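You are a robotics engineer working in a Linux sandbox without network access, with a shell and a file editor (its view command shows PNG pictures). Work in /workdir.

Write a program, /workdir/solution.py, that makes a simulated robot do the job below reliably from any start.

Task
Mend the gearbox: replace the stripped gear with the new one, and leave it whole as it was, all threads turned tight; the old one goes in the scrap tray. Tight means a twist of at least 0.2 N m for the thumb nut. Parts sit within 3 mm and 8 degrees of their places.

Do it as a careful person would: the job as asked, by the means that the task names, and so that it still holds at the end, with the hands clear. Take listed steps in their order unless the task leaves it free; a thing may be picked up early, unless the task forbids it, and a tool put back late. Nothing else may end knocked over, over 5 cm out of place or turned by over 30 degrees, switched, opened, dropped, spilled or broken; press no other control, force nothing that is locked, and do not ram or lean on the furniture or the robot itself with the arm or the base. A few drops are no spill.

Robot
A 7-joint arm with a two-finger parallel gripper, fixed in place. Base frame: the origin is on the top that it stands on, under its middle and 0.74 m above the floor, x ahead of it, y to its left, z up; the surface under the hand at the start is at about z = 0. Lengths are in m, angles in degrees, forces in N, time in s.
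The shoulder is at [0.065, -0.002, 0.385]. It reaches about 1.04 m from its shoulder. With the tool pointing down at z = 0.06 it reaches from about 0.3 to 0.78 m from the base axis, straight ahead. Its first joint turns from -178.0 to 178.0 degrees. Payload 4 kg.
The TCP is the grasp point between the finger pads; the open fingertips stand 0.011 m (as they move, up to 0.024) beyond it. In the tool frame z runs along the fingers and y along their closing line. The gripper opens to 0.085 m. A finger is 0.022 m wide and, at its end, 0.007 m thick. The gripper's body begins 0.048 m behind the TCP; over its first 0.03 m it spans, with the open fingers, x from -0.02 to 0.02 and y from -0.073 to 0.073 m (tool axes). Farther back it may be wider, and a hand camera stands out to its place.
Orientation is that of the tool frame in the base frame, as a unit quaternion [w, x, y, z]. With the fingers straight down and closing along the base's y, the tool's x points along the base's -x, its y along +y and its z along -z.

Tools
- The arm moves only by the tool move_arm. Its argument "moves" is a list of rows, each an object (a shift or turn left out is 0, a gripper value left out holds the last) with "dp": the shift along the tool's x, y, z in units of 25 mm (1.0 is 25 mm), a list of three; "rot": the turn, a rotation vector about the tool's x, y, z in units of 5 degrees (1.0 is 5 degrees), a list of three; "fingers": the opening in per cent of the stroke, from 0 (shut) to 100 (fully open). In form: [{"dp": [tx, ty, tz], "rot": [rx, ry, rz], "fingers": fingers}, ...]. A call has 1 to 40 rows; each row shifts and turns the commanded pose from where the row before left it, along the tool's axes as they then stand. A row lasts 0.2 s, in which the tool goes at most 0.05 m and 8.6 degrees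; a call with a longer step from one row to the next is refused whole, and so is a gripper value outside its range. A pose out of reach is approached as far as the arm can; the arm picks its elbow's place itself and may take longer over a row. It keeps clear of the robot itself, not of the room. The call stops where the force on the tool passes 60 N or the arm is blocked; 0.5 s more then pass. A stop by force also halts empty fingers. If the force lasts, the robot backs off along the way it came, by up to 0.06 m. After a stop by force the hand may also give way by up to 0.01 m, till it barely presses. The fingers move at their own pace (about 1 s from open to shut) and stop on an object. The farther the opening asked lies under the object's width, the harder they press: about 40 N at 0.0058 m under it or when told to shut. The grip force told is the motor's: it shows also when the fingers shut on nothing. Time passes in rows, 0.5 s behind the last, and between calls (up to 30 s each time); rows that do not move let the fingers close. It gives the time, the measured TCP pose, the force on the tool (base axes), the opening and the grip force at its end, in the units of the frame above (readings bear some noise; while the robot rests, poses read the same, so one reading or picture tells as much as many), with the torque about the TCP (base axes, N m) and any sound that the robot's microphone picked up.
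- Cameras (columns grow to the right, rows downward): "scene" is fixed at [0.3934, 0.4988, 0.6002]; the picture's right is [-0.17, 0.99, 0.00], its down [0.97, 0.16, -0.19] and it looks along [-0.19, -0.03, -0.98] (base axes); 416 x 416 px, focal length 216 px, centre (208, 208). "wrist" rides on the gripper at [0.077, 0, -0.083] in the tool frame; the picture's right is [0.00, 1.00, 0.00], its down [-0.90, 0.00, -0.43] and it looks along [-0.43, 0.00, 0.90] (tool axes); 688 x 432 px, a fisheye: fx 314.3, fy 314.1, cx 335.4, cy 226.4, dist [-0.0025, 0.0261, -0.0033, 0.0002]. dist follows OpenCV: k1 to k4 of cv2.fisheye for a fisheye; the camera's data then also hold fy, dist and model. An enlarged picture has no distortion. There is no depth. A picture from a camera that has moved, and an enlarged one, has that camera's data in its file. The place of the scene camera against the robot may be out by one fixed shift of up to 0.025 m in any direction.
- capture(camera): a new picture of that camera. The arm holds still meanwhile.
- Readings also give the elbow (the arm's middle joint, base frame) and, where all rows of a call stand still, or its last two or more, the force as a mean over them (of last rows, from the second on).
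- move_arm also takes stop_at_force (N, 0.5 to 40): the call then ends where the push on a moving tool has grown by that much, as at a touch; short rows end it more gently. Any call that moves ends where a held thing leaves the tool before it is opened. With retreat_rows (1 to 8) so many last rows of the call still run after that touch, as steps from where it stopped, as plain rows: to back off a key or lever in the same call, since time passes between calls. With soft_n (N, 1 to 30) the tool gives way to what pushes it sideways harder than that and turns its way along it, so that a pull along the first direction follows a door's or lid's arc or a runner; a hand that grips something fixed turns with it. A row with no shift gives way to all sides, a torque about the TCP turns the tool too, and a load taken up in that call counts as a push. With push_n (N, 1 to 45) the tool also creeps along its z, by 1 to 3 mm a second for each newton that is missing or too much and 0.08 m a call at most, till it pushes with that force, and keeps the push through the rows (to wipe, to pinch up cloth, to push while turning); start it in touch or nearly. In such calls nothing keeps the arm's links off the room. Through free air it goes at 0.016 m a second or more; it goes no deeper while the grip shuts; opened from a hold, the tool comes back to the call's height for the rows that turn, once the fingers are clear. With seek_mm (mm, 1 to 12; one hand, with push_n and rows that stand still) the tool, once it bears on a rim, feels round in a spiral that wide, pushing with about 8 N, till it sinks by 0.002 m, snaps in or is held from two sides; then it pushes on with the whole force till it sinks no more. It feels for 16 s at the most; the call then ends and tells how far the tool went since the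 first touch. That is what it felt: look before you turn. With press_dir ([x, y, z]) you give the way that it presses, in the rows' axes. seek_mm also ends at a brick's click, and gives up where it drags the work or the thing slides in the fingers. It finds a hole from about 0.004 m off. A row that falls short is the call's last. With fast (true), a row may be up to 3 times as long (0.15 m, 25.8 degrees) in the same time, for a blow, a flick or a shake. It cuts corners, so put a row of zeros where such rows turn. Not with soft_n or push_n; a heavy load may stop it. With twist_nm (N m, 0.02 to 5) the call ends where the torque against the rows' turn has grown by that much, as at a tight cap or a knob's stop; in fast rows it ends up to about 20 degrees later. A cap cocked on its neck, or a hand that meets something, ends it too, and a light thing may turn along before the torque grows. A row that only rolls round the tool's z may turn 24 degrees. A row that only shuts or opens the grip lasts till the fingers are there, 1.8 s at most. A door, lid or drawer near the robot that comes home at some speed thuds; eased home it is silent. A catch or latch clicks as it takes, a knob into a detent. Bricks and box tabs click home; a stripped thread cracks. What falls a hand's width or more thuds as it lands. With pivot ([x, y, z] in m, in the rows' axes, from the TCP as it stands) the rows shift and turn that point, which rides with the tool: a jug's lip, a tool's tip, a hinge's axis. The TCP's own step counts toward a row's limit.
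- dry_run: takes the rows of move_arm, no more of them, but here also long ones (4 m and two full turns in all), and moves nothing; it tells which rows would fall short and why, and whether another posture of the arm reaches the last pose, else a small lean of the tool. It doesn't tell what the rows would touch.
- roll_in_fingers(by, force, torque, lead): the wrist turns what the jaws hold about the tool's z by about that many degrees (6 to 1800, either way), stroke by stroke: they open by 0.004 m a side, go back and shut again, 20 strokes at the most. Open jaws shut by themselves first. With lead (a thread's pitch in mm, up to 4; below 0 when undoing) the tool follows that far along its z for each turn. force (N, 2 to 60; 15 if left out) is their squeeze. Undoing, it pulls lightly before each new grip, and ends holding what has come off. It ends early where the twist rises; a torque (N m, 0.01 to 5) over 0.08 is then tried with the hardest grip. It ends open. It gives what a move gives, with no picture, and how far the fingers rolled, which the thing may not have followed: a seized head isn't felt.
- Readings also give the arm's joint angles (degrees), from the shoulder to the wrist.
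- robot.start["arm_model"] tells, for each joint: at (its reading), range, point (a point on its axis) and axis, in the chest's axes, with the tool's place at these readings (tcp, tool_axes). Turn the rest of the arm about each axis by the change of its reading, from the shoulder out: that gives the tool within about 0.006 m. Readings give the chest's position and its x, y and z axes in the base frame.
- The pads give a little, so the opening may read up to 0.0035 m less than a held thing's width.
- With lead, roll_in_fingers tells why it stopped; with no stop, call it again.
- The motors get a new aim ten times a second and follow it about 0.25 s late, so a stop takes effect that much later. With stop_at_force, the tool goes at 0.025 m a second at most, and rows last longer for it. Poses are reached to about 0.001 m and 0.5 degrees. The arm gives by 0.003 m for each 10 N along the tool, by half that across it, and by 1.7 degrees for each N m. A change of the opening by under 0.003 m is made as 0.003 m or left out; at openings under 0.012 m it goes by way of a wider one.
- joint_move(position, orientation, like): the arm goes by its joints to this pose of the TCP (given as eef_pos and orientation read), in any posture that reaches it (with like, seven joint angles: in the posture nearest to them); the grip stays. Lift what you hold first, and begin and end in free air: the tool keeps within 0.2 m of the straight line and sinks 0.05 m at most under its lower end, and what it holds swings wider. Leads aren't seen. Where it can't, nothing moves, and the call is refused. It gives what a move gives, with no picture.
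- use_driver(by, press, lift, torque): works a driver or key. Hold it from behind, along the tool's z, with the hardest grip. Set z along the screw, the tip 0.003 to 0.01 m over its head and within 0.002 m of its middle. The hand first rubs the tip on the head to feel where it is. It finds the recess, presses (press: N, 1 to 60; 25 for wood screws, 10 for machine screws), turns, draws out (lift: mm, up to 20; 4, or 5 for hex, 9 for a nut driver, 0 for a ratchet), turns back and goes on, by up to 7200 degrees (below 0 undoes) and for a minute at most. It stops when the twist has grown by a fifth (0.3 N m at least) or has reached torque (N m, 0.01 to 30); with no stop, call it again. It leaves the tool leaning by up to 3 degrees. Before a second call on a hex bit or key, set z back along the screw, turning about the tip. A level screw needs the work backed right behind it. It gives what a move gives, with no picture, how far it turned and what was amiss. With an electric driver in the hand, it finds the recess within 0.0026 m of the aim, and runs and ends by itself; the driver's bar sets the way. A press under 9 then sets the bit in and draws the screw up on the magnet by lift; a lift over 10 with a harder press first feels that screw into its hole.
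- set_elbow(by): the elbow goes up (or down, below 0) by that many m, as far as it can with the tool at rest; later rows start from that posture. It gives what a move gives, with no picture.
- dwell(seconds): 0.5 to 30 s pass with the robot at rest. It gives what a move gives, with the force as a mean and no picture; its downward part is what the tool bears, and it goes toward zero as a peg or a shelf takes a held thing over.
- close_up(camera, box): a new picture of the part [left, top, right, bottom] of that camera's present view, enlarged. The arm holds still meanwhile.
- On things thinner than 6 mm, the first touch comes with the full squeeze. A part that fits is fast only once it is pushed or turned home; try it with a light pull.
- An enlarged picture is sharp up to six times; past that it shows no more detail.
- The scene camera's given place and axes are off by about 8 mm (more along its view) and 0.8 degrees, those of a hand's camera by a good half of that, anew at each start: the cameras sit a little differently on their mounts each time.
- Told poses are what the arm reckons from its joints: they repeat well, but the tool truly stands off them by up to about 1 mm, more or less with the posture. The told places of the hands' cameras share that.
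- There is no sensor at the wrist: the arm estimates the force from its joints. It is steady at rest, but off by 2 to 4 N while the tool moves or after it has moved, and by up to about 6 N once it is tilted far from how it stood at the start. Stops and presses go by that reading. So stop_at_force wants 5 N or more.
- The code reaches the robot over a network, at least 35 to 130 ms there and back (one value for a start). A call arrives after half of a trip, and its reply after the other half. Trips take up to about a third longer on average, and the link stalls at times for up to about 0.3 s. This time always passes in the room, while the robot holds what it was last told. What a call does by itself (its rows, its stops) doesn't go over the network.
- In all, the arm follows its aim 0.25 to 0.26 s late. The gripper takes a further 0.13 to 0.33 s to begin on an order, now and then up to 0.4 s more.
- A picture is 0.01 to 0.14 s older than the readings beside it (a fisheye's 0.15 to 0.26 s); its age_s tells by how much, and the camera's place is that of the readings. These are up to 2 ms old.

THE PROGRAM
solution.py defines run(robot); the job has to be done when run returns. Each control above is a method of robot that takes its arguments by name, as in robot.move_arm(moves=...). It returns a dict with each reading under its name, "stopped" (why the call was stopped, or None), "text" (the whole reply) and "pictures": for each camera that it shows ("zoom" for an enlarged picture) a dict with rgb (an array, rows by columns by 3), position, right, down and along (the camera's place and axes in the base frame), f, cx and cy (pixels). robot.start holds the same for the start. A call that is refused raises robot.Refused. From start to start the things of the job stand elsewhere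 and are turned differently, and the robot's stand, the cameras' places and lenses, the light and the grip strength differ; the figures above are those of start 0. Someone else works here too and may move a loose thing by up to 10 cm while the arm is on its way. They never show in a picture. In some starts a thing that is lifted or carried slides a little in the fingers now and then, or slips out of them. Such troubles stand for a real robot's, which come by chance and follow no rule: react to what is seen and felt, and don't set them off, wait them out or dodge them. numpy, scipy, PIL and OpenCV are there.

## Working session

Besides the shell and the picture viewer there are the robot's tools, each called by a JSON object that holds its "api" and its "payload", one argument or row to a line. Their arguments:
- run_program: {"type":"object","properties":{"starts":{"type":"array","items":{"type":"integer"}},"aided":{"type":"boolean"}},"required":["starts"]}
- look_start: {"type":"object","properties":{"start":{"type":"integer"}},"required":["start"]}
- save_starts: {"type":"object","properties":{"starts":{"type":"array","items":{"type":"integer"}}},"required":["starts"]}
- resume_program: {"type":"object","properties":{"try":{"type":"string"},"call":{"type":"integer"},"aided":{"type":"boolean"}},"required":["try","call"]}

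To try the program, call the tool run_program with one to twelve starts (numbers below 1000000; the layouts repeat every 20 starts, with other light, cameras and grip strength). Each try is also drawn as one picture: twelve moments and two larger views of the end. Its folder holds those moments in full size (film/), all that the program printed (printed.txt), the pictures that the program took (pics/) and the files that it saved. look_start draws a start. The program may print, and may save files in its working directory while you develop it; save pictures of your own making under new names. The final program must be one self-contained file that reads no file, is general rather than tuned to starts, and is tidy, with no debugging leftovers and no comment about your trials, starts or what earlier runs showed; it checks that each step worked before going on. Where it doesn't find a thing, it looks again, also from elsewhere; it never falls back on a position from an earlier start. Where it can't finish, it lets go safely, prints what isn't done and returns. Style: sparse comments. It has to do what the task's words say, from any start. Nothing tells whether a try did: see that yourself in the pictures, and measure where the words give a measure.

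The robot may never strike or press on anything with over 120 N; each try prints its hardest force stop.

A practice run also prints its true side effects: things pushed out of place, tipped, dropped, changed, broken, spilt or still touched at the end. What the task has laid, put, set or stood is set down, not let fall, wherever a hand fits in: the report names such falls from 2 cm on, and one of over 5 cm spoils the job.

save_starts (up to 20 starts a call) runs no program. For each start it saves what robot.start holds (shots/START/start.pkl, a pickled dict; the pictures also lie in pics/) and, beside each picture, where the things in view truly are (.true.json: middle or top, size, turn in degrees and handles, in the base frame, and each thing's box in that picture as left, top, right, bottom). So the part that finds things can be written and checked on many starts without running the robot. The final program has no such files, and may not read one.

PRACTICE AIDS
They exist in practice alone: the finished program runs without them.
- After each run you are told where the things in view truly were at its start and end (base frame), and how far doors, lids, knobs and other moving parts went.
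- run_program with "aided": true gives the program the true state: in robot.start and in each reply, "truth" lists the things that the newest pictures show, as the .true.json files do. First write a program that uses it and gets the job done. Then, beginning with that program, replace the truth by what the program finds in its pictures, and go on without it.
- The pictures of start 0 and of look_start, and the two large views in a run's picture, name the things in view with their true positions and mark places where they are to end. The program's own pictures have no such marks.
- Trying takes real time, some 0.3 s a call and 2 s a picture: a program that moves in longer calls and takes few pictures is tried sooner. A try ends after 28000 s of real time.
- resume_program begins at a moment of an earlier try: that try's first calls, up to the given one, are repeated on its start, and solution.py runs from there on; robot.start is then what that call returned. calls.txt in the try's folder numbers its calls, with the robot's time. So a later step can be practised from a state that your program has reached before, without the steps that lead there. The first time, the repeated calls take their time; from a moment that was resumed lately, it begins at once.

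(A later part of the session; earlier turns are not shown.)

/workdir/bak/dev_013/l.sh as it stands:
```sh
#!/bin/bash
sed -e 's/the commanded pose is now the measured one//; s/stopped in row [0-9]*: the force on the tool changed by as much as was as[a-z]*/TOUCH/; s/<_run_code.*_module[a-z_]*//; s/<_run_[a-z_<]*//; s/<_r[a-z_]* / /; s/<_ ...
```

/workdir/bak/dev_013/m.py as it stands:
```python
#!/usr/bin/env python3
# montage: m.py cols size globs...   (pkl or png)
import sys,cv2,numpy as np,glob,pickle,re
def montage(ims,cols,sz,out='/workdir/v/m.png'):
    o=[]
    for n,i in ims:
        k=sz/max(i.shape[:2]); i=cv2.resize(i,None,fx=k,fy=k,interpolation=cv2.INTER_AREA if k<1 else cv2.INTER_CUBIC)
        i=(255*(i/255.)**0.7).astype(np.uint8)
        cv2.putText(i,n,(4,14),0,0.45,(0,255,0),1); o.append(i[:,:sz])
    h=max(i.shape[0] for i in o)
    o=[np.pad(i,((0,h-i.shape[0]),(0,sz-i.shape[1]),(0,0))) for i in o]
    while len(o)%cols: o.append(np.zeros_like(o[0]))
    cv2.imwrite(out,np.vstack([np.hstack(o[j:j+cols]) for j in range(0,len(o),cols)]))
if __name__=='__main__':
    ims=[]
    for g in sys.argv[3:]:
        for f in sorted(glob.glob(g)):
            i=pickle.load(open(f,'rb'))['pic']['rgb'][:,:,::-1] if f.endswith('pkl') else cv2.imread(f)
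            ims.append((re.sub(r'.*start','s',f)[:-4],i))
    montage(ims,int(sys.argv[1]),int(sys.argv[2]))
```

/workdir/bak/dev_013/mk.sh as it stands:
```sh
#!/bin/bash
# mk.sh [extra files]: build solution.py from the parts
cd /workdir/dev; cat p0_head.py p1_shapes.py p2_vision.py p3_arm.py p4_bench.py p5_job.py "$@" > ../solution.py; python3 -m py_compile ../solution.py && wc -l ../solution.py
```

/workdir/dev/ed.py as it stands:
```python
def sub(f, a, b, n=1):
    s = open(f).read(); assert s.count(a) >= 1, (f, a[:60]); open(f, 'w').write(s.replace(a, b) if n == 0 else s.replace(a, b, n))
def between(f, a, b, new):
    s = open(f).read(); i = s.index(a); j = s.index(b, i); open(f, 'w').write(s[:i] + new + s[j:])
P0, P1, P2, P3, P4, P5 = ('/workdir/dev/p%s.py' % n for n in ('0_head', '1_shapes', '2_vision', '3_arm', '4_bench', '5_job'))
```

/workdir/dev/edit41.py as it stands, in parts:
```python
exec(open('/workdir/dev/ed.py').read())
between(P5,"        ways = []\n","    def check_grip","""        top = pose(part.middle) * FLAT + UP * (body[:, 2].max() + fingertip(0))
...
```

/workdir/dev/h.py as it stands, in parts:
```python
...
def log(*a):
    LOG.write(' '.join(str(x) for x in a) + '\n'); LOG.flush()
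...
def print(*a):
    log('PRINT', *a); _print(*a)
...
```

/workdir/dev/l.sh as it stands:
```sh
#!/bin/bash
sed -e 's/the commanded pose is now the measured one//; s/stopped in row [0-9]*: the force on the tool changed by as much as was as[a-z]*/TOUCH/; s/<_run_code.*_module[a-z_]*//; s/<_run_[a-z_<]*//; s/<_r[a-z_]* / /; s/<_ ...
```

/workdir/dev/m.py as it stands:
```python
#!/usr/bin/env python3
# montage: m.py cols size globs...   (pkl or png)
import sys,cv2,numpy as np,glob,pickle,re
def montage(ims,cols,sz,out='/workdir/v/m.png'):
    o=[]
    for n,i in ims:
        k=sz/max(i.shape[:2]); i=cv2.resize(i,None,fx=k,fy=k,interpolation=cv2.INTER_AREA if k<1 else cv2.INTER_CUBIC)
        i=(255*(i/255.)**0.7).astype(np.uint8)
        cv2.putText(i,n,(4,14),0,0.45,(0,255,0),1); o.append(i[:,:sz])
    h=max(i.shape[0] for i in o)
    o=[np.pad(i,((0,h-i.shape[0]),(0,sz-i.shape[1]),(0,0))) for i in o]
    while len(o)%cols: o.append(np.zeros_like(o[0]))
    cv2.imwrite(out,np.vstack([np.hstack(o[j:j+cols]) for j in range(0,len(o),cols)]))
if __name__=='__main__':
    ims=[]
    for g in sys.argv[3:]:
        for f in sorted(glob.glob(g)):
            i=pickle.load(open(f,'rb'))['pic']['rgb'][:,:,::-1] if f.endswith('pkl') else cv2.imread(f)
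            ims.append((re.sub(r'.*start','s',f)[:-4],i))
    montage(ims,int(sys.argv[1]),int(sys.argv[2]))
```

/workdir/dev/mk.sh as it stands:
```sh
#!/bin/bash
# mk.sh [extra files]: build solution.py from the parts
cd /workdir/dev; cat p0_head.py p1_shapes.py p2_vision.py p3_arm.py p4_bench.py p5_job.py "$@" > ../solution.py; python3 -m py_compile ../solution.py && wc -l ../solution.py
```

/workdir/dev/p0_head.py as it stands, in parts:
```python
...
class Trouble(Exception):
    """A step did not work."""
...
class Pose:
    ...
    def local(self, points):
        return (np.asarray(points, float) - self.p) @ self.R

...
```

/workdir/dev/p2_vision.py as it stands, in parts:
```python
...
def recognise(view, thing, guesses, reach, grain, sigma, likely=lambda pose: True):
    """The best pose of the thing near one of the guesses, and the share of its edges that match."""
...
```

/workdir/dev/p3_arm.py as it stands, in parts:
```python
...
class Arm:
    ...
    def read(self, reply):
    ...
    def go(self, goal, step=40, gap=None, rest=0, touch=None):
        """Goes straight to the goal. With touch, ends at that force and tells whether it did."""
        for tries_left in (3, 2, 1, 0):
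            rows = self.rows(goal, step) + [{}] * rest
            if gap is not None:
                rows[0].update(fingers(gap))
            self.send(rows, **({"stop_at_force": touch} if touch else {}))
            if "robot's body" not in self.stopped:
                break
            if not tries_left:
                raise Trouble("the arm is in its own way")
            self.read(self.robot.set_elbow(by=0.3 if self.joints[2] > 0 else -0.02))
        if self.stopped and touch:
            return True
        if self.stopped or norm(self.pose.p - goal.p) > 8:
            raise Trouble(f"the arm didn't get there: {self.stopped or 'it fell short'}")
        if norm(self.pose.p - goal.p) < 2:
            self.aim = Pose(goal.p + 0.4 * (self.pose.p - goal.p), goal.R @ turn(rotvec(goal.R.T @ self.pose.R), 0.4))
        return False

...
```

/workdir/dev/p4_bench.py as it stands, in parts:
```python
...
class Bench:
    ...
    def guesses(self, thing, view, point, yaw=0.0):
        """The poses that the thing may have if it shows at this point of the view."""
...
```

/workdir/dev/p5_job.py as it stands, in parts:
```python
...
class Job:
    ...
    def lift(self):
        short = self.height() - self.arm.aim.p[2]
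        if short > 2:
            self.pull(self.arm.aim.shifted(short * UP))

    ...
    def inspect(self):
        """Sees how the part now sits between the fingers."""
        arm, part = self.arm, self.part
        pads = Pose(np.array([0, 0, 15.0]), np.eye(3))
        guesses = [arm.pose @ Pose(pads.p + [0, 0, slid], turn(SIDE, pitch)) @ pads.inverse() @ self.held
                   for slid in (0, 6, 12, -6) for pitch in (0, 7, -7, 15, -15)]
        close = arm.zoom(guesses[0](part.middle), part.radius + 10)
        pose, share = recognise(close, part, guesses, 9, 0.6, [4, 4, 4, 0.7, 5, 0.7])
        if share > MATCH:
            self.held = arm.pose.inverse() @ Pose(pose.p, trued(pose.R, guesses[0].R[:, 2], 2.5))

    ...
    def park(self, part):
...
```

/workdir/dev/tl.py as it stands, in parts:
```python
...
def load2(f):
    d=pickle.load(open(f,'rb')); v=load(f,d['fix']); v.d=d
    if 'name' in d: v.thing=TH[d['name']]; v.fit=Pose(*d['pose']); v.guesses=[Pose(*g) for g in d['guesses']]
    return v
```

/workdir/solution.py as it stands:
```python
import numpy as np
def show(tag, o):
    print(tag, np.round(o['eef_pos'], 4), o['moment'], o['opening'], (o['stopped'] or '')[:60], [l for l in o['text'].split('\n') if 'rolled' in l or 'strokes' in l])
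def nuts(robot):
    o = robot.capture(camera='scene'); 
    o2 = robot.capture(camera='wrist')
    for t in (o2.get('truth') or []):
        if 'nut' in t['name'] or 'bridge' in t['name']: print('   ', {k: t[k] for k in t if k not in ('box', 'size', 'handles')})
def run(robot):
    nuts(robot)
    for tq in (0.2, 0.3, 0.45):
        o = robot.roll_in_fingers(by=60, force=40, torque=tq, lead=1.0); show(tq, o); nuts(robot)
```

```bash
cd /workdir && cp bak/solution_034h.py solution.py; grep -h "inspect black" runs/028_*/log.txt runs/034_*/log.txt | dev/l.sh | awk '{print $7,$8,$12,$13,$14,$15,$16,$17}' | column -c 200; cat dev/t6.py; cat dev/p2_vision.py | sed -n 1,200p
```

```text
exec(open('/workdir/dev/tl.py').read())
ims=[]
for g in sys.argv[3:]:
  raw=g.endswith('!'); g=g.rstrip('!')
  for f in sorted(glob.glob('runs/'+g+'*pkl')):
    v=load2(f); 
    if 'name' in v.d:
        n,i=draw(v,v.thing.solids,v.fit,60) if not raw else (v.name,v.rgb[:,:,::-1].copy()); ims.append((n+' %.2f'%v.d['share'],i))
    else: ims.append((v.name,v.rgb[:,:,::-1].copy()))
montage(ims,int(sys.argv[1]),int(sys.argv[2]))
# ---------------------------------------------------------------- pictures

class View:
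    """A picture with its camera; fix is the camera's shift and turn against its told place."""

    def __init__(self, picture, fix, tool=None, gap=85.0):
        self.rgb = np.asarray(picture["rgb"])
        self.log = np.log(self.rgb.astype(np.float32) + 25)
        self.f = np.array([picture["f"], picture.get("fy", picture["f"])])
        self.centre = np.array([picture["cx"], picture["cy"]])
        self.dist = picture.get("dist") if picture.get("model") == "fisheye" else None
        axes = Rotation.from_matrix(np.array([picture[k] for k in ("right", "down", "along")]).T).as_matrix()
        self.told = Pose(1000 * np.asarray(picture["position"]), axes)
        self.tool, self.blocks, self.ranges = tool, finger_blocks(gap), None
        self.set_fix(fix)

    def set_fix(self, fix):
        self.camera = self.told @ Pose(np.asarray(fix[:3]), turn(fix[3:]))

    def pixel(self, P):
        c = self.camera.local(P)
        if self.dist is None:
            return c[..., :2] / np.maximum(c[..., 2:], 1.0) * self.f + self.centre - 0.5
        r = norm(c[..., :2], axis=-1, keepdims=True) + 1e-9
        t = np.arctan2(r, c[..., 2:])
        t = t * np.polyval([*self.dist[::-1], 1.0], t * t)
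        return c[..., :2] / r * t * self.f + self.centre - 0.5

    def on_level(self, uv, z):
        m = (np.asarray(uv, float) + 0.5 - self.centre) / self.f
        if self.dist is not None:
            t = r = norm(m) + 1e-9
            for _ in range(8):
                t = r / np.polyval([*self.dist[::-1], 1.0], t * t)
            m = m / r * np.tan(min(t, 1.5))
        ray = self.camera.R @ [m[0], m[1], 1.0]
        return self.camera.p + ray * (z - self.camera.p[2]) / min(ray[2], -1e-3)

    def scale(self, P):
        """Pixels per mm at the point P."""
        return norm(self.pixel(P + self.camera.R[:, 0]) - self.pixel(P))

    def screen(self, bodies, point):
        """Notes where the bodies stand in front of the point's surroundings, in an enlarged picture."""
        uv = np.stack(np.meshgrid(*[np.arange(0, n, 8) for n in self.rgb.shape[1::-1]]), -1)
        rays = np.dstack([(uv + 0.5 - self.centre) / self.f, np.ones(uv.shape[:2])]) @ self.camera.R.T
        self.ranges = np.full(uv.shape[:2], 1e4, np.float32)
        bodies = [(solids, pose) for solids, pose in bodies if norm(pose.p - point) < 200]
        for distance in self.camera.local(point)[2] + np.arange(10, -115, -2.5):
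            for solids, pose in bodies:
                self.ranges[within(solids, pose.local(self.camera.p + distance * rays), 0.5)] = distance

    def shows(self, P, border=3):
        uv = self.pixel(P)
        seen = ((uv > border) & (uv < np.array(self.rgb.shape[1::-1]) - border)).all(-1)
        if self.dist is not None:
            seen &= norm(uv - self.centre, axis=-1) < 0.47 * self.rgb.shape[1]
        if self.ranges is not None:
            u, v = np.clip(uv / 8 + 0.5, 0, np.array(self.ranges.shape[::-1]) - 1).astype(int).T
            seen &= self.camera.local(P)[:, 2] < self.ranges[v, u] + 8
        if self.tool is not None:
            eye, Q = self.tool.local(self.camera.p), self.tool.local(P)
            ray = (Q - eye) / norm(Q - eye, axis=-1, keepdims=True)
            far = norm(Q - eye, axis=-1)
            for block in self.blocks:
                with np.errstate(divide="ignore", invalid="ignore"):
                    a, b = (np.subtract(block.lo, 0.4) - eye) / ray, (np.add(block.hi, 0.4) - eye) / ray
                enter, leave = np.minimum(a, b).max(-1), np.maximum(a, b).min(-1)
                seen &= ~((enter < leave) & (enter < far) & (leave > 0))
        return seen

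    def sample(self, image, uv):
        uv = uv.astype(np.float32)
        return cv2.remap(image, uv[..., 0], uv[..., 1], cv2.INTER_LINEAR, borderMode=cv2.BORDER_REPLICATE)


def outline(view, solids, pose, pitch):
    """The edge points of the solids that this view shows: points, tangents and lengths to average over."""
    eye = pose.local(view.camera.p)
    pieces = [piece for solid in solids for piece in solid.edges(eye, pitch)]
    P, T = np.vstack([p for p, _, _ in pieces]), np.vstack([t for _, t, _ in pieces])
    span = np.concatenate([np.full(len(p), s) for p, _, s in pieces])
    keep = view.shows(pose(P))
    P, T, span = P[keep], T[keep], span[keep]
    keep = np.flatnonzero(~hidden(solids, P, eye, np.r_[0.4:6:0.5, 6:70:1.2], -0.05))
    cells = np.round(view.pixel(pose(P[keep])) / (pitch * view.scale(pose.p))) @ [1, 1j]
    keep = keep[np.unique(cells, return_index=True)[1]]
    return P[keep], T[keep], span[keep]


def in_picture(view, pose, P, T):
    uv = view.pixel(pose(P))
    along = (view.pixel(pose(P + 0.1 * T)) - uv) * 10
    across = along[:, ::-1] * [-1, 1] / (norm(along, axis=1, keepdims=True) + 1e-9)
    return uv, along, across


def saturate(contrast):
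    return contrast ** 2 / (contrast ** 2 + 0.12 ** 2)


class Sweep:
    """Slides outlines over a picture, by up to reach, to where they meet the most edges."""

    def __init__(self, view, point, reach, grain):
        self.view, self.pitch = view, 2.5 * grain
        scale = view.scale(point)
        self.k = min(1.0, 1 / (0.7 * grain * scale))
        self.n = int(reach * scale * self.k) + 1
        small = cv2.resize(view.log, None, fx=self.k, fy=self.k, interpolation=cv2.INTER_AREA)
        small = cv2.GaussianBlur(small, (0, 0), 1.2)
        gx, gy = (cv2.Sobel(small, cv2.CV_32F, *d) * 0.45 for d in ((1, 0), (0, 1)))
        slopes = [norm(gx * np.cos(a) + gy * np.sin(a), axis=2) for a in np.arange(12) * np.pi / 12]
        self.maps = [np.pad(saturate(s) * s ** 2 / (s ** 2 + slopes[i - 6] ** 2 + 1e-6), self.n + 1)
                     for i, s in enumerate(slopes)]

    def __call__(self, thing, pose):
        view, size = self.view, 2 * self.n + 1
        P, T, _ = outline(view, thing.solids, pose, self.pitch)
        if len(P) < 10:
            return -1e9, pose
        uv, _, across = in_picture(view, pose, P, T)
        bins = np.round(np.arctan2(across[:, 1], across[:, 0]) * 12 / np.pi).astype(int) % 12
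        total = np.zeros((size, size), np.float32)
        for (u, v), b in zip(np.round((uv + 0.5) * self.k + 0.5).astype(int), bins):
            total += self.maps[b][v:v + size, u:u + size]
        shift = (np.array(np.unravel_index(total.argmax(), total.shape))[::-1] - self.n) / self.k
        middle = pose(thing.middle)
        moved = view.on_level(view.pixel(middle) + shift, middle[2]) - middle
        return (total.max() - 0.3 * len(P)) / np.sqrt(len(P)), pose.shifted(moved)


def nearest_edges(view, solids, pose, reach):
    P, T, span = outline(view, solids, pose, 1.2)
    if len(P) < 10:
        return P, np.zeros((len(P), 2)), np.zeros((len(P), 2)), np.zeros(len(P))
    uv, along, across = in_picture(view, pose, P, T)
    scale = view.scale(pose.p)
    step = max(0.6, reach * scale / 6)
    offsets = np.arange(-8, 9) * step
    grid = (uv[:, None, None] + offsets[:, None, None] * across[:, None, None]
            + (np.linspace(-0.42, 0.42, 6) * span[:, None])[:, None, :, None] * along[:, None, None])
    blurred = cv2.GaussianBlur(view.log, (0, 0), max(0.8, step))
    profile = view.sample(blurred, grid.reshape(len(P), -1, 2)).reshape(len(P), 17, 6, 3).mean(2)
    slope = norm(profile[:, 2:] - profile[:, :-2], axis=2) * 1.5
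    peak = (slope[:, 1:-1] >= slope[:, :-2]) & (slope[:, 1:-1] >= slope[:, 2:])
    strength = peak * saturate(slope[:, 1:-1]) * np.exp(-(offsets[2:-2] / (reach * scale + 0.5)) ** 2)
    rows, best = np.arange(len(P)), (strength * slope[:, 1:-1] ** 0.3).argmax(1)
    a, b, c = (slope[rows, best + i] for i in range(3))
    found = offsets[best + 2] + step * np.clip(0.5 * (a - c) / np.minimum(a - 2 * b + c, -1e-6), -0.5, 0.5)
    return P, uv + found[:, None] * across, across / scale, strength[rows, best]


def refine(views, solids, place, sigma, reaches=(1.5, 1.0, 0.7, 0.5, 0.35, 0.35), start=0.0):
    """Fits the parameters of place(x) to the edges. Returns x, the share of the edges that match, and a score."""
    sigma = np.asarray(sigma, float)
    x = np.zeros(len(sigma)) + start
    for reach in reaches:
        pose = place(x)
        matches = [nearest_edges(view, solids, pose, reach) for view in views]
        strength = np.concatenate([m[3] for m in matches])

        def misses(y):
            at = place(y)
            return np.concatenate([((view.pixel(at(P)) - uv) * across).sum(1)
                                   for view, (P, uv, across, _) in zip(views, matches)])

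        for _ in range(3):
            miss = misses(x)
            J = np.stack([(misses(x + 0.01 * e) - miss) / 0.01 for e in np.eye(len(x))], 1)
            w = strength / (1 + (miss / (0.4 * reach)) ** 2) / 0.4 ** 2
            x = x - np.linalg.solve(J.T * w @ J + np.diag(sigma ** -2), J.T @ (w * miss) + x / sigma ** 2)
    agree = strength * np.exp(-(misses(x) / 0.3) ** 2)
    across = np.vstack([m[2] for m in matches])
    weakest = eigh(across.T * agree @ across, across.T @ across + 1e-6 * np.eye(2))[0][0]
    share = min(agree.sum() / max(len(agree), 30), 1.6 * weakest)  # a mere straight edge matches in one direction only
    return x, share, (share - 0.15) * np.sqrt(len(agree))


def swung(thing, pose, by, shift=0.0):
    """The pose, turned about the thing's middle by this rotation vector."""
    R = pose.R @ turn(by)
    return Pose(pose(thing.middle) + shift - R @ thing.middle, R)


def recognise(view, thing, guesses, reach, grain, sigma, likely=lambda pose: True):
    """The best pose of the thing near one of the guesses, and the share of its edges that match."""
    sweep = Sweep(view, guesses[0](thing.middle), reach, grain)
    reaches = np.maximum(grain * np.array([2.2, 1.6, 1.2, 0.9, 0.7, 0.5, 0.4, 0.4]), 0.35)
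    fits = [(-np.inf, 0.0, guesses[0])]
    for _ in range(2):
        ranked = [pose for _, pose in sorted((sweep(thing, guess) for guess in guesses), key=lambda found: -found[0])]
        stances = [round(tilt_of(pose.R) / 30) for pose in ranked]
        for pose in (ranked[i] for i, stance in enumerate(stances) if i < 3 or stance not in stances[:i]):
            x, share, score = refine([view], thing.solids, lambda x: swung(thing, pose, x[3:], x[:3]), sigma, reaches)
            fit = swung(thing, pose, x[3:], x[:3])
            fits.append((score if likely(fit) else score / 2, share, fit))
        _, share, best = max(fits, key=lambda fit: fit[0])
        if not 0.15 < share < 0.45 or sigma[3] < 5:
            breakbash: column: command not found
```

```bash
cd /workdir && grep "inspect black" runs/028_*/log.txt runs/034_*/log.txt | dev/l.sh | sed -E 's/runs\///; s/\/log.txt: SEE [0-9]+ inspect black gear share//; s/ off[0-9]+ \[[^]]*\]//; s/ [0-9.]+s$//' | paste - - ; python3 dev/t6.py 4 400 034_start600/015 034_start600/02[234] 034_start605/021_insp 034_start605/022_insp '034_start600/022!' '034_start605/021_insp!'
```

```text
028_start200 0.50 tilt 0 dguess [-0.5 -0.2 -0.5]	028_start200 0.37 tilt 0 dguess [-0.5 0.2 -0.9]
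028_start201 0.54 tilt 1 dguess [-0.1 0.3 -8.7]	028_start201 0.38 tilt 1 dguess [-0.7 -0.8 0.1]
028_start202 0.46 tilt 0 dguess [-0.1 -0.9 0.]	028_start202 0.35 tilt 0 dguess [0.1 -0.7 -0.2]
028_start203 0.49 tilt 0 dguess [-0.3 0.6 -0.1]	028_start203 0.44 tilt 0 dguess [0.2 0.3 -0.3]
028_start204 0.51 tilt 0 dguess [0. 0.7 -0.2]	028_start204 0.46 tilt 0 dguess [0.3 -0.9 -0.1]
028_start205 0.48 tilt 0 dguess [0.4 0.2 0.6]	028_start205 0.43 tilt 0 dguess [0.6 0.2 0.1]
028_start206 0.47 tilt 0 dguess [-0.1 -0.5 0.]	028_start206 0.36 tilt 0 dguess [-0.7 -0.3 -0.2]
028_start207 0.38 tilt 0 dguess [0.1 0.7 0.1]	028_start207 0.35 tilt 2 dguess [-0.1 -0.1 0.4]
028_start208 0.48 tilt 0 dguess [-0.6 0.3 0.3]	028_start208 0.41 tilt 0 dguess [-0.5 0.3 -0.1]
028_start209 0.51 tilt 0 dguess [0.1 0.7 -0.4]	028_start209 0.46 tilt 0 dguess [0.6 0.2 0.]
028_start210 0.39 tilt 2 dguess [-0.5 0.7 1.]	028_start210 0.29 tilt 1 dguess [0.1 0.2 0.]
028_start211 0.52 tilt 0 dguess [-0.8 0.1 0.4]	028_start211 0.43 tilt 0 dguess [0. 0.5 0.3]
034_start600 0.37 tilt 0 dguess [-0.6 -0.3 -0.2]	034_start600 0.30 tilt 5 dguess [0. 0.1 3.5]
034_start600 0.31 tilt 2 dguess [-1.1 -1.4 -0.7]	034_start600 0.35 tilt 1 dguess [-0.7 -0.5 -2.5]
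034_start601 0.37 tilt 0 dguess [-0.5 0.5 -0.1]	034_start601 0.41 tilt 1 dguess [-0.3 0.6 0.3]
034_start603 0.40 tilt 1 dguess [0.5 0.2 -0.]	034_start603 0.38 tilt 1 dguess [0.9 -0.3 0.2]
034_start605 0.36 tilt 0 dguess [0.1 0.5 -0.]	034_start605 0.32 tilt 5 dguess [0. -0.3 3.8]
034_start605 0.35 tilt 1 dguess [-0.2 2.8 -3.4]	034_start607 0.47 tilt 0 dguess [-0.4 0.2 -0.1]
034_start607 0.45 tilt 0 dguess [0.2 0.3 -0.3]	034_start609 0.35 tilt 0 dguess [0.5 0.6 -0.1]
034_start609 0.38 tilt 0 dguess [0.5 0.3 -0.2]	034_start610 0.53 tilt 0 dguess [-0.7 0.5 0.3]
034_start610 0.44 tilt 0 dguess [0.2 0.9 -0.2]	034_start612 0.49 tilt 1 dguess [0.3 0.7 -0.2]
034_start612 0.50 tilt 1 dguess [-0.2 0.2 -9.7]	034_start613 0.42 tilt 0 dguess [-1.2 -0.1 -0.1]
034_start613 0.40 tilt 1 dguess [-1.2 0.2 0.2]	034_start615 0.46 tilt 0 dguess [-0.8 0.3 0.3]
034_start615 0.38 tilt 0 dguess [-1.1 0.8 -0.3]	034_start616 0.35 tilt 0 dguess [1. 0.1 0.4]
034_start616 0.37 tilt 0 dguess [0.9 0.2 -0.1]	034_start618 0.45 tilt 0 dguess [-0.4 -1. 0.2]
034_start618 0.32 tilt 0 dguess [-0.4 -1. -0.8]	
```

View /workdir/v/m.png

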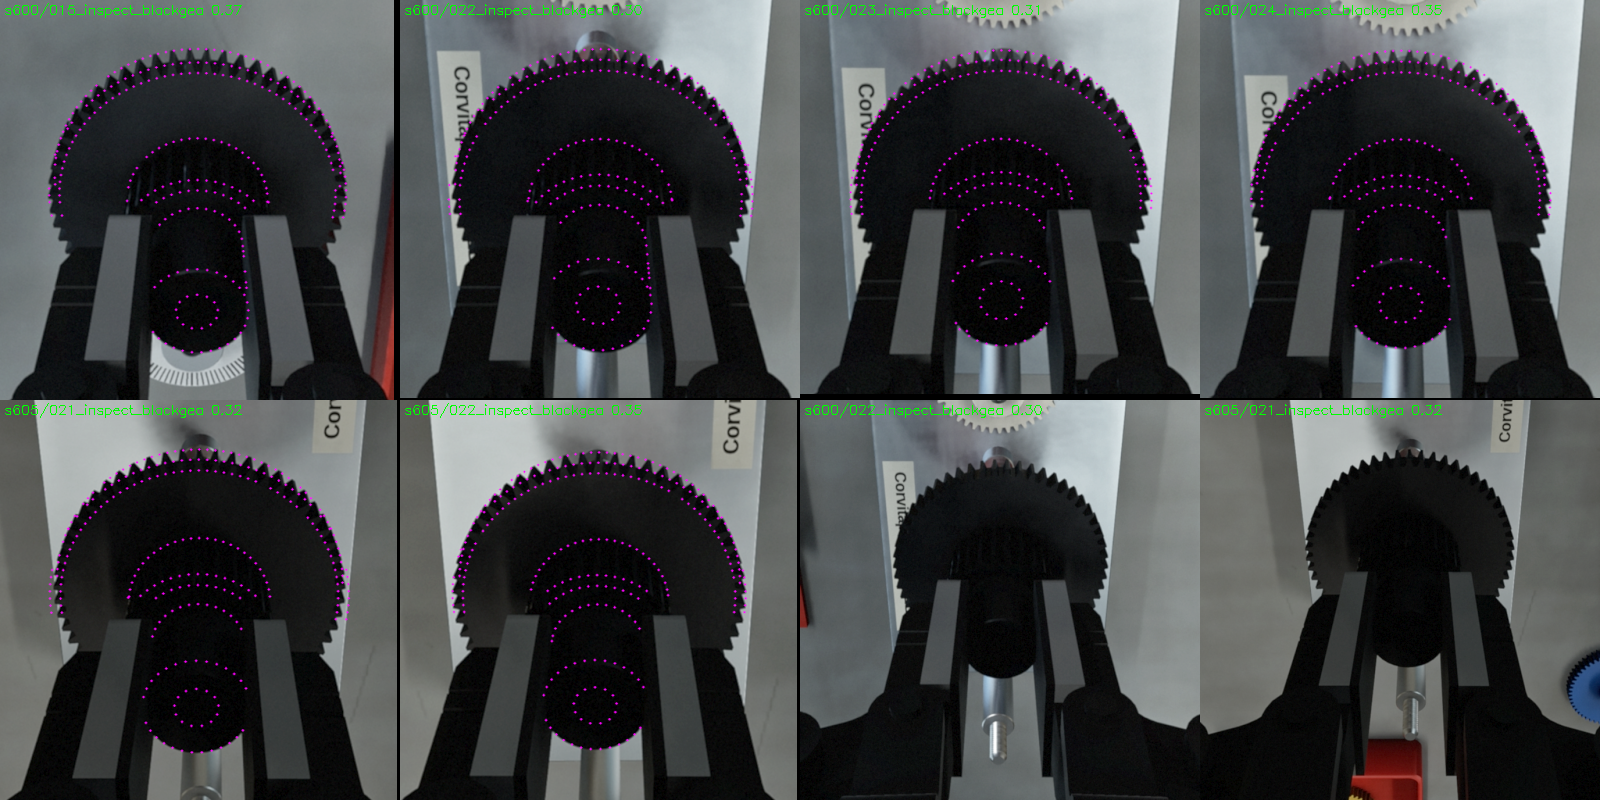

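```bash
cd /workdir && cat dev/tl.py; sed -n 200,215p dev/p2_vision.py; ls -d runs/0{2,3}*/ | wc -l; ls runs/0{2,3}*/*inspect*pkl | wc -l; nproc
```

```text
import sys,glob,pickle,re,time
sys.path.insert(0,'/workdir/dev')
for f in ('p0_head','p1_shapes','p2_vision','p3_arm','p4_bench','p5_job'): exec(open(f'/workdir/dev/{f}.py').read())
from m import montage
np.set_printoptions(precision=2,suppress=True,linewidth=170)
def load(f,fix=np.zeros(6)):
    d=pickle.load(open(f,'rb')); v=View(d['pic'],fix,Pose(d['p'],d['R']),d['gap']); v.truth=d.get('truth'); v.gap=d['gap']; v.name=re.sub(r'.*start','s',f)[:-4]; return v
def truth(v,name,near=None):
    T=[t for t in v.truth if t['name']==name]
    if not T: return None
    return min(T,key=lambda t:norm(np.array(t['centre'])*1000-(v.tool.p if near is None else near)))
def draw(v,solids,pose,crop=0,im=None):
    im=v.rgb[:,:,::-1].copy() if im is None else im
    P,T,s=outline(v,solids,pose,1.5); uv=v.pixel(pose(P))
    k=1
    if crop and len(uv):
        lo=np.maximum(uv.min(0)-crop,0).astype(int); hi=(uv.max(0)+crop).astype(int); im=im[lo[1]:hi[1],lo[0]:hi[0]]; uv=uv-lo
        k=688/max(im.shape[:2]); im=cv2.resize(im,None,fx=k,fy=k,interpolation=cv2.INTER_CUBIC); uv=(uv+.5)*k-.5
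    for u in uv: cv2.circle(im,tuple(np.round(u*8).astype(int)),12,(255,0,255),-1,cv2.LINE_AA,3)
    return v.name,im
class _A: pass
BENCH=Bench(_A()); TH={t.name:t for t in BENCH.things+[BENCH.gearbox]}
def load2(f):
    d=pickle.load(open(f,'rb')); v=load(f,d['fix']); v.d=d
    if 'name' in d: v.thing=TH[d['name']]; v.fit=Pose(*d['pose']); v.guesses=[Pose(*g) for g in d['guesses']]
    return v
            break
        guesses = [swung(thing, best, [a, b, 0]) for a, b in product((-10, -5, 0, 5, 10), repeat=2) if a or b]
    return best, share


CELL = 2.5


def floor_grid(centre, half=550):
    steps = np.arange(-half, half, CELL)
    x, y = np.meshgrid(steps, steps)
    return centre + np.stack([x, y, 0 * x], -1)


def tint(log, colour):
    r, g, b = np.moveaxis(log, -1, 0)
120
1016
2
```

```bash
cd /workdir && cat > dev/t42.py <<'EOF'
exec(open('/workdir/dev/tl.py').read())
out=[]
for f in sorted(glob.glob('runs/028*/*inspect*pkl')+glob.glob('runs/03*/*inspect*pkl')):
    v=load2(f); th=v.thing; g=v.guesses[0]
    p0,s0=recognise(v,th,[g],2,0.6,[0.7,0.7,0.5,0.3,0.3,0.3])
    d=v.tool.local(v.fit(th.middle))-v.tool.local(g(th.middle)); a=np.degrees(np.arccos(np.clip(v.fit.R[:,2]@g.R[:,2],-1,1)))
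    d0=v.tool.local(p0(th.middle))-v.tool.local(g(th.middle))
    out.append((v.name,s0,v.d['share'],d,a,d0))
pickle.dump(out,open('v/t42.pkl','wb'))
print(len(out))
for n,s0,s1,d,a,d0 in out:
    if norm(d)>1.6 or a>2.5 or s1-s0>0.08: print(n[:32].ljust(32),'%.2f %.2f'%(s0,s1),np.round(d,1),'%.1f'%a,np.round(d0,1))
EOF
time python3 dev/t42.py
```

```text
451
s200/009_inspect_thumbnut        0.13 0.57 [-4.2 -0.2 -0.5] 1.1 [-2.8 -1.5 -0.1]
s200/030_inspect_bridge          0.46 0.55 [ 0.1 -0.2  1.4] 1.4 [ 0.4 -0.3  0.4]
s201/014_inspect_blackgea        0.24 0.54 [-0.2 -0.   8.8] 0.9 [ 3.  -0.4  0.2]
s201/068_inspect_thumbnut        0.46 0.53 [-2.3 -0.   1.8] 0.3 [-1.1 -0.   0.2]
s203/010_inspect_thumbnut        0.55 0.56 [-2.7 -0.2  0.3] 0.3 [-2.6 -0.2  0.1]
s203/050_inspect_thumbnut        0.49 0.54 [-2.3 -0.   1.7] 0.1 [-1.   0.1  0.2]
s203/053_inspect_thumbnut        0.44 0.58 [-0.1 -0.1 -2.5] 0.9 [-2.1  0.  -0.2]
s204/014_inspect_thumbnut        0.53 0.56 [ 1.2 -0.1 -1.6] 2.5 [-0.3 -0.1 -0.1]
s204/041_inspect_encoderd        0.66 0.68 [ 0.8 -0.2 -0.3] 2.8 [ 0.6 -0.2 -0.1]
s204/047_inspect_thumbnut        0.48 0.55 [-1.1 -0.1  1.2] 0.5 [-0.1 -0.2  0. ]
s204/050_inspect_thumbnut        0.50 0.52 [-1.8  0.2  0.8] 0.4 [-1.1  0.3 -0.1]
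s206/027_inspect_encoderd        0.66 0.65 [ 1.4  0.9 -0.4] 1.3 [ 1.2  1.  -0.2]
s206/036_inspect_thumbnut        0.54 0.54 [ 1.4  0.6 -1.5] 2.3 [-0.4  0.5  0.1]
s207/030_inspect_bridge          0.45 0.54 [ 0.  -0.3  2.5] 0.9 [ 0.  -0.1  0.7]
s208/010_inspect_thumbnut        0.51 0.54 [-2.6  0.8  0.9] 0.7 [-2.3  0.8  0.3]
s208/011_inspect_thumbnut        0.51 0.54 [-2.2  1.  -0.6] 1.4 [-2.9  0.9 -0. ]
s208/039_inspect_thumbnut        0.50 0.54 [-2.1  0.6  1.8] 0.7 [-0.8  0.6  0.2]
s210/009_inspect_thumbnut        0.54 0.54 [ 1.1 -0.1 -1.2] 1.6 [-0.3 -0.1  0.1]
s210/010_inspect_thumbnut        0.47 0.54 [ 2.3 -0.3  1.1] 1.2 [ 2.7 -0.4  0.4]
s211/030_inspect_bridge          0.53 0.56 [-0.1 -0.6  2. ] 1.7 [ 0.2 -0.5  0.2]
s211/033_inspect_thumbnut        0.50 0.54 [-2.1 -0.7  2. ] 0.3 [-0.8 -0.8  0.2]
s3000/017_inspect_thumbnut       0.61 0.61 [ 1.6 -0.1 -1. ] 1.7 [ 0.5 -0.1  0.1]
s3000/075_inspect_bridge         0.50 0.50 [-0.5 -0.2  2.7] 2.5 [-0.5 -0.3  0.1]
s3001/009_inspect_thumbnut       0.53 0.54 [-3.1 -0.2  0.2] 0.0 [-2.9 -0.2 -0.1]
s3001/010_inspect_thumbnut       0.50 0.53 [-3.2  0.1  0.4] 0.8 [-3.  0. -0.]
s3003/015_inspect_thumbnut       0.51 0.54 [-1.5 -0.2 -1.7] 2.4 [-3.2 -0.1 -0.3]
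s3007/009_inspect_thumbnut       0.54 0.56 [-2.  -0.3  0.9] 0.1 [-1.6 -0.2  0.3]
s3007/010_inspect_thumbnut       0.30 0.54 [-1.  -0.4  4.5] 0.1 [ 2.2  0.1 -0.1]
s3012/011_inspect_thumbnut       0.51 0.54 [ 1.7  0.4 -2. ] 1.7 [ 0.   0.2 -0. ]
s3012/212_inspect_bridge         0.52 0.54 [-0.1  0.2  2.3] 1.6 [0.1 0.6 0.3]
s518/010_inspect_thumbnut        0.47 0.56 [1.4 0.4 0.8] 1.4 [1.8 0.3 0.1]
s518/036_inspect_thumbnut        0.46 0.51 [-0.7 -0.   1.6] 0.1 [ 0.4 -0.1  0.1]
s512/012_inspect_thumbnut        0.49 0.51 [-1.6 -0.2 -0.9] 0.4 [-2.3 -0.3  0. ]
s512/032_inspect_encoderd        0.59 0.60 [ 0.5 -0.1 -0.2] 2.7 [ 0.3 -0.1  0. ]
s512/035_inspect_bridge          0.47 0.43 [ 0.7 -0.3  1.9] 0.9 [ 0.8 -0.2  0.5]
s532/012_inspect_thumbnut        0.56 0.57 [-2.1 -0.2 -0.2] 0.3 [-2.4 -0.1  0.1]
s532/013_inspect_thumbnut        0.55 0.55 [-1.5 -0.6 -0.2] 0.3 [-1.6 -0.6 -0. ]
s552/012_inspect_thumbnut        0.51 0.53 [-3.4 -0.1  1.5] 0.2 [-2.3 -0.1  0.2]
s552/016_inspect_thumbnut        0.61 0.70 [-1.1 -0.7  0.1] 0.7 [-0.5 -0.7 -0.8]
s552/032_inspect_newgear         0.56 0.57 [ 1.7 -0.8  1.3] 0.6 [ 1.8 -0.9  1.2]
s552/037_inspect_blackgea        0.22 0.45 [-0.4 -0.3  3.5] 0.7 [ 1.  -0.8  0.2]
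s572/011_inspect_thumbnut        0.52 0.52 [-1.7 -0.2 -0.1] 1.1 [-2.2 -0.2  0.2]
s572/012_inspect_thumbnut        0.48 0.51 [-1.9 -0.2 -0.2] 0.4 [-2.1 -0.2  0.1]
s572/013_inspect_bridge          0.43 0.51 [-0.6 -0.2  1.5] 1.2 [-0.4 -0.   0.1]
s572/022_inspect_newgear         0.16 0.37 [-0.2 -0.5  5.5] 0.2 [ 1.2 -0.4  0.3]
s572/025_inspect_blackgea        0.20 0.38 [ 0.  -0.3  8.6] 0.9 [2.6 0.1 0.2]
s572/034_inspect_bridge          0.39 0.50 [-0.1 -0.5  3. ] 1.0 [-0.1 -0.5  0.9]
s572/040_inspect_thumbnut        0.44 0.48 [-1.3 -0.   1.2] 0.3 [-0.2 -0.1 -0.1]
s600/010_inspect_thumbnut        0.51 0.52 [ 2.5 -0.2 -2.9] 3.6 [-0.1 -0.1  0. ]
s600/012_inspect_bridge          0.43 0.53 [-0.4  0.2  0.9] 1.8 [-0.1  0.2 -0.4]
s600/022_inspect_blackgea        0.28 0.30 [ 1.7 -0.3 -3.4] 4.6 [-0.4 -0.   0.1]
s600/024_inspect_blackgea        0.27 0.35 [-1.   0.   2.5] 0.5 [-0.1 -0.1  0.2]
s600/033_inspect_bridge          0.40 0.49 [0.1 0.1 2. ] 1.0 [ 0.1 -0.   0.3]
s600/036_inspect_thumbnut        0.45 0.52 [-1.5  0.2  0.7] 1.1 [-1.3  0.2  0.2]
s605/009_inspect_thumbnut        0.47 0.51 [-1.9  0.2  1.8] 0.1 [-0.8  0.1  0.3]
s605/010_inspect_thumbnut        0.51 0.52 [-1.9  0.2 -0.2] 0.2 [-2.2  0.2  0.1]
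s605/021_inspect_blackgea        0.30 0.32 [ 2.2  0.1 -3.7] 5.3 [-0.3 -0.   0.2]
s605/022_inspect_blackgea        0.24 0.35 [-3.1  0.1  3.1] 0.3 [-1.8 -0.  -0.1]
s605/034_inspect_thumbnut        0.45 0.51 [-1.6 -0.2 -1.1] 2.0 [-2.7 -0.3 -0. ]
s607/010_inspect_thumbnut        0.54 0.56 [ 2.1  0.1 -0. ] 1.9 [ 1.6 -0.1  0.2]
s607/039_inspect_thumbnut        0.45 0.51 [-2.8  0.   2.3] 0.4 [-0.9  0.1  0.1]
s609/011_inspect_thumbnut        0.54 0.56 [-2.4 -0.4  1.9] 0.7 [-1.1 -0.5  0.2]
s609/013_inspect_bridge          0.52 0.56 [-0.7  0.1  1.5] 1.5 [-0.5  0.2 -0.3]
s609/034_inspect_bridge          0.47 0.55 [-0.  -0.3  2.6] 0.9 [-0.2 -0.2  0.5]
s610/010_inspect_thumbnut        0.35 0.59 [ 0.4 -0.6 -4.5] 1.4 [-3.  -0.5 -0.2]
s612/029_inspect_blackgea        0.21 0.50 [-0.2 -0.1  9.7] 0.8 [ 2.9 -0.4  0.2]
s615/010_inspect_thumbnut        0.56 0.58 [-1.3 -1.   0.8] 0.4 [-1.  -1.   0.3]
s615/014_inspect_bridge          0.51 0.56 [-0.1 -1.2  1.8] 1.8 [ 0.2 -1.3 -0.2]
s615/035_inspect_bridge          0.49 0.55 [-0.2 -1.1  1.7] 1.3 [-0.  -1.3  0.3]
s615/038_inspect_thumbnut        0.54 0.57 [-0.9 -1.   1.5] 0.6 [-0.1 -1.1  0.1]
s615/041_inspect_thumbnut        0.50 0.57 [ 1.5 -1.  -2.2] 3.9 [-0.5 -0.9 -0. ]
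s616/009_inspect_thumbnut        0.54 0.54 [-1.3 -1.   0.3] 0.2 [-1.2 -1.   0.2]
s616/033_inspect_thumbnut        0.46 0.50 [-1.3 -0.8  0.8] 0.4 [-0.9 -0.8  0.2]
s616/036_inspect_thumbnut        0.43 0.49 [-0.9 -0.9  1. ] 0.6 [-0.1 -1.   0.1]
s618/009_inspect_thumbnut        0.46 0.56 [-1.2  1.2  1.1] 0.9 [-0.5  1.2  0.2]
s618/013_inspect_thumbnut        0.54 0.55 [-1.7  1.1  1.3] 0.1 [-0.8  1.1  0.2]
real	0m49.856s
user	0m47.306s
sys	0m2.135s
```

```bash
cd /workdir && python3 - <<'EOF'
exec(open('/workdir/dev/ed.py').read())
sub(P5,'''        pose, share = recognise(close, part, guesses, 9, 0.6, [4, 4, 4, 0.7, 5, 0.7])
        if share > MATCH:
''','''        kept = recognise(close, part, guesses[:1], 2, 0.6, [0.7, 0.7, 0.5, 0.3, 0.3, 0.3])
        moved = recognise(close, part, guesses, 9, 0.6, [4, 4, 4, 0.7, 5, 0.7])
        pose, share = moved if moved[1] > kept[1] + 0.05 else kept
        if share > MATCH:
''')
sub(P5,'''            if not tries_left:
                raise Trouble(f"the {part.name} doesn't go home")
''','''            if not tries_left:
                self.lift()
                self.park(part)
                raise Trouble(f"the {part.name} doesn't go home")
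''')
EOF
cat dev/x10.py; cat dev/p3_arm.py
```

```text
# fixture: the bridge is let fall till it lies on its back
import os
START = int(os.getcwd().split('start')[-1]); RNG = np.random.default_rng(START)
def _flip(self):
    bench, arm = self.bench, self.arm; part = bench.bridge
    bench.find_gearbox(); bench.survey(); self.todo = []
    for nut in bench.nuts: self.persist(self.park, nut)
    def report(tag):
        PX.dwell(seconds=1); PX.capture(camera='wrist'); c, t = PX.true(part, arm.pose.p)
        log('INJECT', tag, '->', *(('unseen',) if c is None else (bench.box.local(c).round(), 'tilt', t.get('tilt'))))
    def drop(part):
        d = RNG.uniform(18, 50)
        tool = standing(bench.box([0, -d, 0]), bench.yaw) @ self.held.inverse(); tool = tool.shifted(UP * (self.height() - tool.p[2]))
        arm.travel(tool, self.height()); arm.grip(arm.gap + 12); self.last_seen = arm.pose.p; part.pose = None
        report('drop %.0f' % d)
    roll = self.roll_over
    def r(p): roll(p); report('roll')
    self.roll_over = r
    try:
        for k in range(7): self.persist(drop, part)
        self.persist(self.park, part)
    except Trouble as t: print('FAIL', t)
if 3000 <= START < 4000: Job.work = _flip
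# ---------------------------------------------------------------- arm

MAST = 85.0  # beyond this azimuth the elbow comes near the robot's mast


def yaw_of(tool):
    return heading(tool.R[:, 1]) + 90


def upright(tool):
    return Pose(tool.p, hand(yaw_of(tool)))


def fingers(gap):
    return {"fingers": min(100.0, gap / 0.85)}


def roll_rows(angle):
    """Rows that roll a downward tool counter-clockwise, seen from above."""
    n = int(abs(angle) / 23.5) + 1
    return [{"rot": [0, 0, -angle / n / 5]}] * n


class Arm:
    def __init__(self, robot):
        self.robot = robot
        self.fix = np.zeros(6)
        self.holding = 0.0
        self.read(robot.start)
        model = robot.start["arm_model"]
        joints = 1000 * (np.array(model["point"] + [model["tcp"]]) + robot.start["chest position"])
        self.shoulder = joints[0] * FLAT + joints[1] * UP
        self.upper, self.fore, self.last = norm(np.diff(joints[1::2], axis=0), axis=1)
        self.lens = View(robot.start["pictures"]["wrist"], self.fix, self.pose)

    def read(self, reply):
        w, x, y, z = reply["orientation"]
        self.pose = self.aim = Pose(1000 * np.array(reply["eef_pos"]), Rotation.from_quat([x, y, z, w]).as_matrix())
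        self.gap = 1000 * reply["opening"]
        self.joints = reply["joint angles"]
        self.force = np.array(reply["ft_force"])
        self.stopped = reply["stopped"] or ""
        if self.holding and ("left the tool" in self.stopped or self.gap < self.holding - 4):
            self.holding = 0.0
            raise Dropped("it slipped out of the fingers")

    def azimuth(self, p):
        return heading((p - self.shoulder).T)

    def distance(self, p):
        return norm((p - self.shoulder) * FLAT)

    def lean_for(self, p):
        """The lean that the hand needs at a point too near or too far for it to stand straight."""
        r = self.distance(p)
        return 0 if 250 < r < 700 else np.degrees(np.arcsin(np.clip((r - np.clip(r, 290, 675)) / 320, -0.5, 0.7)))

    def roll(self):
        wound = self.joints[4] + self.joints[6]
        return wound + wrap(yaw_of(self.pose) - self.azimuth(self.pose.p) - wound)

    def posture(self, tool):
        """The joint angles for this pose with the elbow straight up."""
        wrist, u, f = tool([0, 0, -self.last]) - self.shoulder, self.upper, self.fore
        bend = np.arccos(np.clip((wrist @ wrist - u * u - f * f) / (2 * u * f), -1, 1))
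        pitch = np.arctan2(norm(wrist[:2]), wrist[2]) - np.arctan2(f * np.sin(bend), u + f * np.cos(bend))
        pitch, bend = np.degrees([pitch, bend])
        R = (turn(UP, heading(wrist)) @ turn(SIDE, pitch + bend)).T @ tool.R
        return np.array([heading(wrist), pitch, 0, bend, -heading(R[:, 2]), tilt_of(R), heading(R[2])])

    def steep(self, tool):
        return tilt_of(-tool.R) > 30 and 250 < self.distance(tool.p) < 690

    def at_ease(self, tool):
        """Whether the arm comes down to this pose well away from its limits and from a straight wrist."""
        above, level = tool.shifted(120 * UP), upright(tool).R
        way = [tool, above] + [Pose(above.p, level @ turn(rotvec(level.T @ tool.R), share))
                               for share in (0, 0.2, 0.4, 0.7) if self.steep(tool)]
        q = np.array([self.posture(pose) for pose in way])
        if ((q[:, 0] > MAST + 10) & (q[:, 1] < 50)).any():
            return False
        q = np.abs(q)
        if tilt_of(-tool.R) < 10:
            return q[0, 3] < 143 and q[1, 3] > 15 and abs(wrap(yaw_of(tool) - self.azimuth(tool.p))) < 150
        return ((q >= [0, 0, 0, 20, 0, 18, 0]) & (q < [170, 112, 1, 138, 110, 105, 164])).all()

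    def send(self, rows, **options):
        for i in range(0, len(rows), 40):
            self.read(self.robot.move_arm(moves=rows[i:i + 40], **options))
            if self.stopped:
                break

    def rows(self, goal, step):
        start = self.aim
        swing = wrap(self.azimuth(goal.p) - self.azimuth(start.p))
        spin = wrap(yaw_of(goal) - self.azimuth(goal.p)) - self.roll() + swing
        rest = rotvec((turn(UP, spin) @ start.R).T @ goal.R)
        n = int(max(norm(goal.p - start.p) / step, (abs(spin) + norm(rest)) / 8)) + 1
        poses = [Pose(start.p + s * (goal.p - start.p), turn(UP, s * spin) @ start.R @ turn(rest, s))
                 for s in np.linspace(0, 1, n + 1)]
        return [{"dp": (a.local(b.p) / 25).tolist(), "rot": (rotvec(a.R.T @ b.R) / 5).tolist()}
                for a, b in zip(poses, poses[1:])]

    def go(self, goal, step=40, gap=None, rest=0, touch=None):
        """Goes straight to the goal. With touch, ends at that force and tells whether it did."""
        for tries_left in (3, 2, 1, 0):
            rows = self.rows(goal, step) + [{}] * rest
            if gap is not None:
                rows[0].update(fingers(gap))
            self.send(rows, **({"stop_at_force": touch} if touch else {}))
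            if "robot's body" not in self.stopped:
                break
            if not tries_left:
                raise Trouble("the arm is in its own way")
            self.read(self.robot.set_elbow(by=0.3 if self.joints[2] > 0 else -0.02))
        if self.stopped and touch:
            return True
        if self.stopped or norm(self.pose.p - goal.p) > 8:
            raise Trouble(f"the arm didn't get there: {self.stopped or 'it fell short'}")
        if norm(self.pose.p - goal.p) < 2:
            self.aim = Pose(goal.p + 0.4 * (self.pose.p - goal.p), goal.R @ turn(rotvec(goal.R.T @ self.pose.R), 0.4))
        return False

    def rise(self, z, **options):
        return z > self.pose.p[2] + 2 and self.go(self.aim.shifted(UP * (z - self.aim.p[2])), **options)

    def travel(self, goal, height, step=40, gap=None):
        """Goes to the goal by way of this height of the TCP; leans steeply only on the spot."""
        if norm((goal.p - self.pose.p) * FLAT) > 10 or norm(rotvec(goal.R.T @ self.pose.R)) > 10:
            self.rise(height, step=step)
            if self.steep(self.aim):
                self.go(upright(self.aim))
            self.untwist()
            above = goal.shifted(UP * max(height - goal.p[2], 0))
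            if self.steep(goal):
                self.go(upright(above), step, gap)
                self.raise_elbow()
            if goal.p[2] < height - 2:
                self.go(above, step, gap)
        self.go(goal, step, gap, rest=2)

    def untwist(self):
        """Turns a flipped forearm back, at a pose where the wrist is nearly straight and the hand hardly swings."""
        if abs(self.joints[4]) > 110:
            azimuth = self.azimuth(self.pose.p)
            tool = Pose(self.shoulder * FLAT + toward(azimuth) * 450 + UP * 300, hand(azimuth, 28))
            self.rise(300)
            self.send(self.rows(tool, 25))
            self.read(self.robot.joint_move(position=(tool.p / 1000).tolist(), like=self.posture(tool).tolist(),
                                            orientation=np.roll(Rotation.from_matrix(tool.R).as_quat(), 1).tolist()))

    def grip(self, gap):
        aim, self.holding = self.aim, 0.0
        self.send([fingers(gap)])
        if not self.stopped:
            self.aim = aim

    def raise_elbow(self):
        if abs(self.joints[2]) > 15:
            self.read(self.robot.set_elbow(by=0.3))

    def picture(self):
        return View(self.robot.capture(camera="wrist")["pictures"]["wrist"], self.fix, self.pose, self.gap)

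    def zoom(self, point, radius):
        self.lens.set_fix(self.fix)
        point = self.lens.tool(self.pose.local(point))
        size = np.array(self.lens.rgb.shape[1::-1])
        half = int(np.clip(self.lens.scale(point) * radius, 45, size.min() // 2))
        u, v = np.clip(self.lens.pixel(point), half, size - half).astype(int).tolist()
        reply = self.robot.close_up(camera="wrist", box=[u - half, v - half, u + half, v + half])
        return View(reply["pictures"]["zoom"], self.fix, self.pose, self.gap)
```

```bash
cd /workdir && cat > dev/x11.py <<'EOF'


# fixture: the first fitting of each part is taken as not gone home
import os
START = int(os.getcwd().split('start')[-1])
_desc = Job.descend; _cnt = Counter()
def _d(self, goal, force):
    over = _desc(self, goal, force)
    if sys._getframe(1).f_code.co_name == 'mount':
        _cnt[id(self.part)] += 1
        if _cnt[id(self.part)] <= 3: log('INJECT over %.1f' % over); return 5
    return over
if 4000 <= START < 5000: Job.descend = _d
EOF
dev/mk.sh h.py x11.py
```

```text
1650 ../solution.py
```

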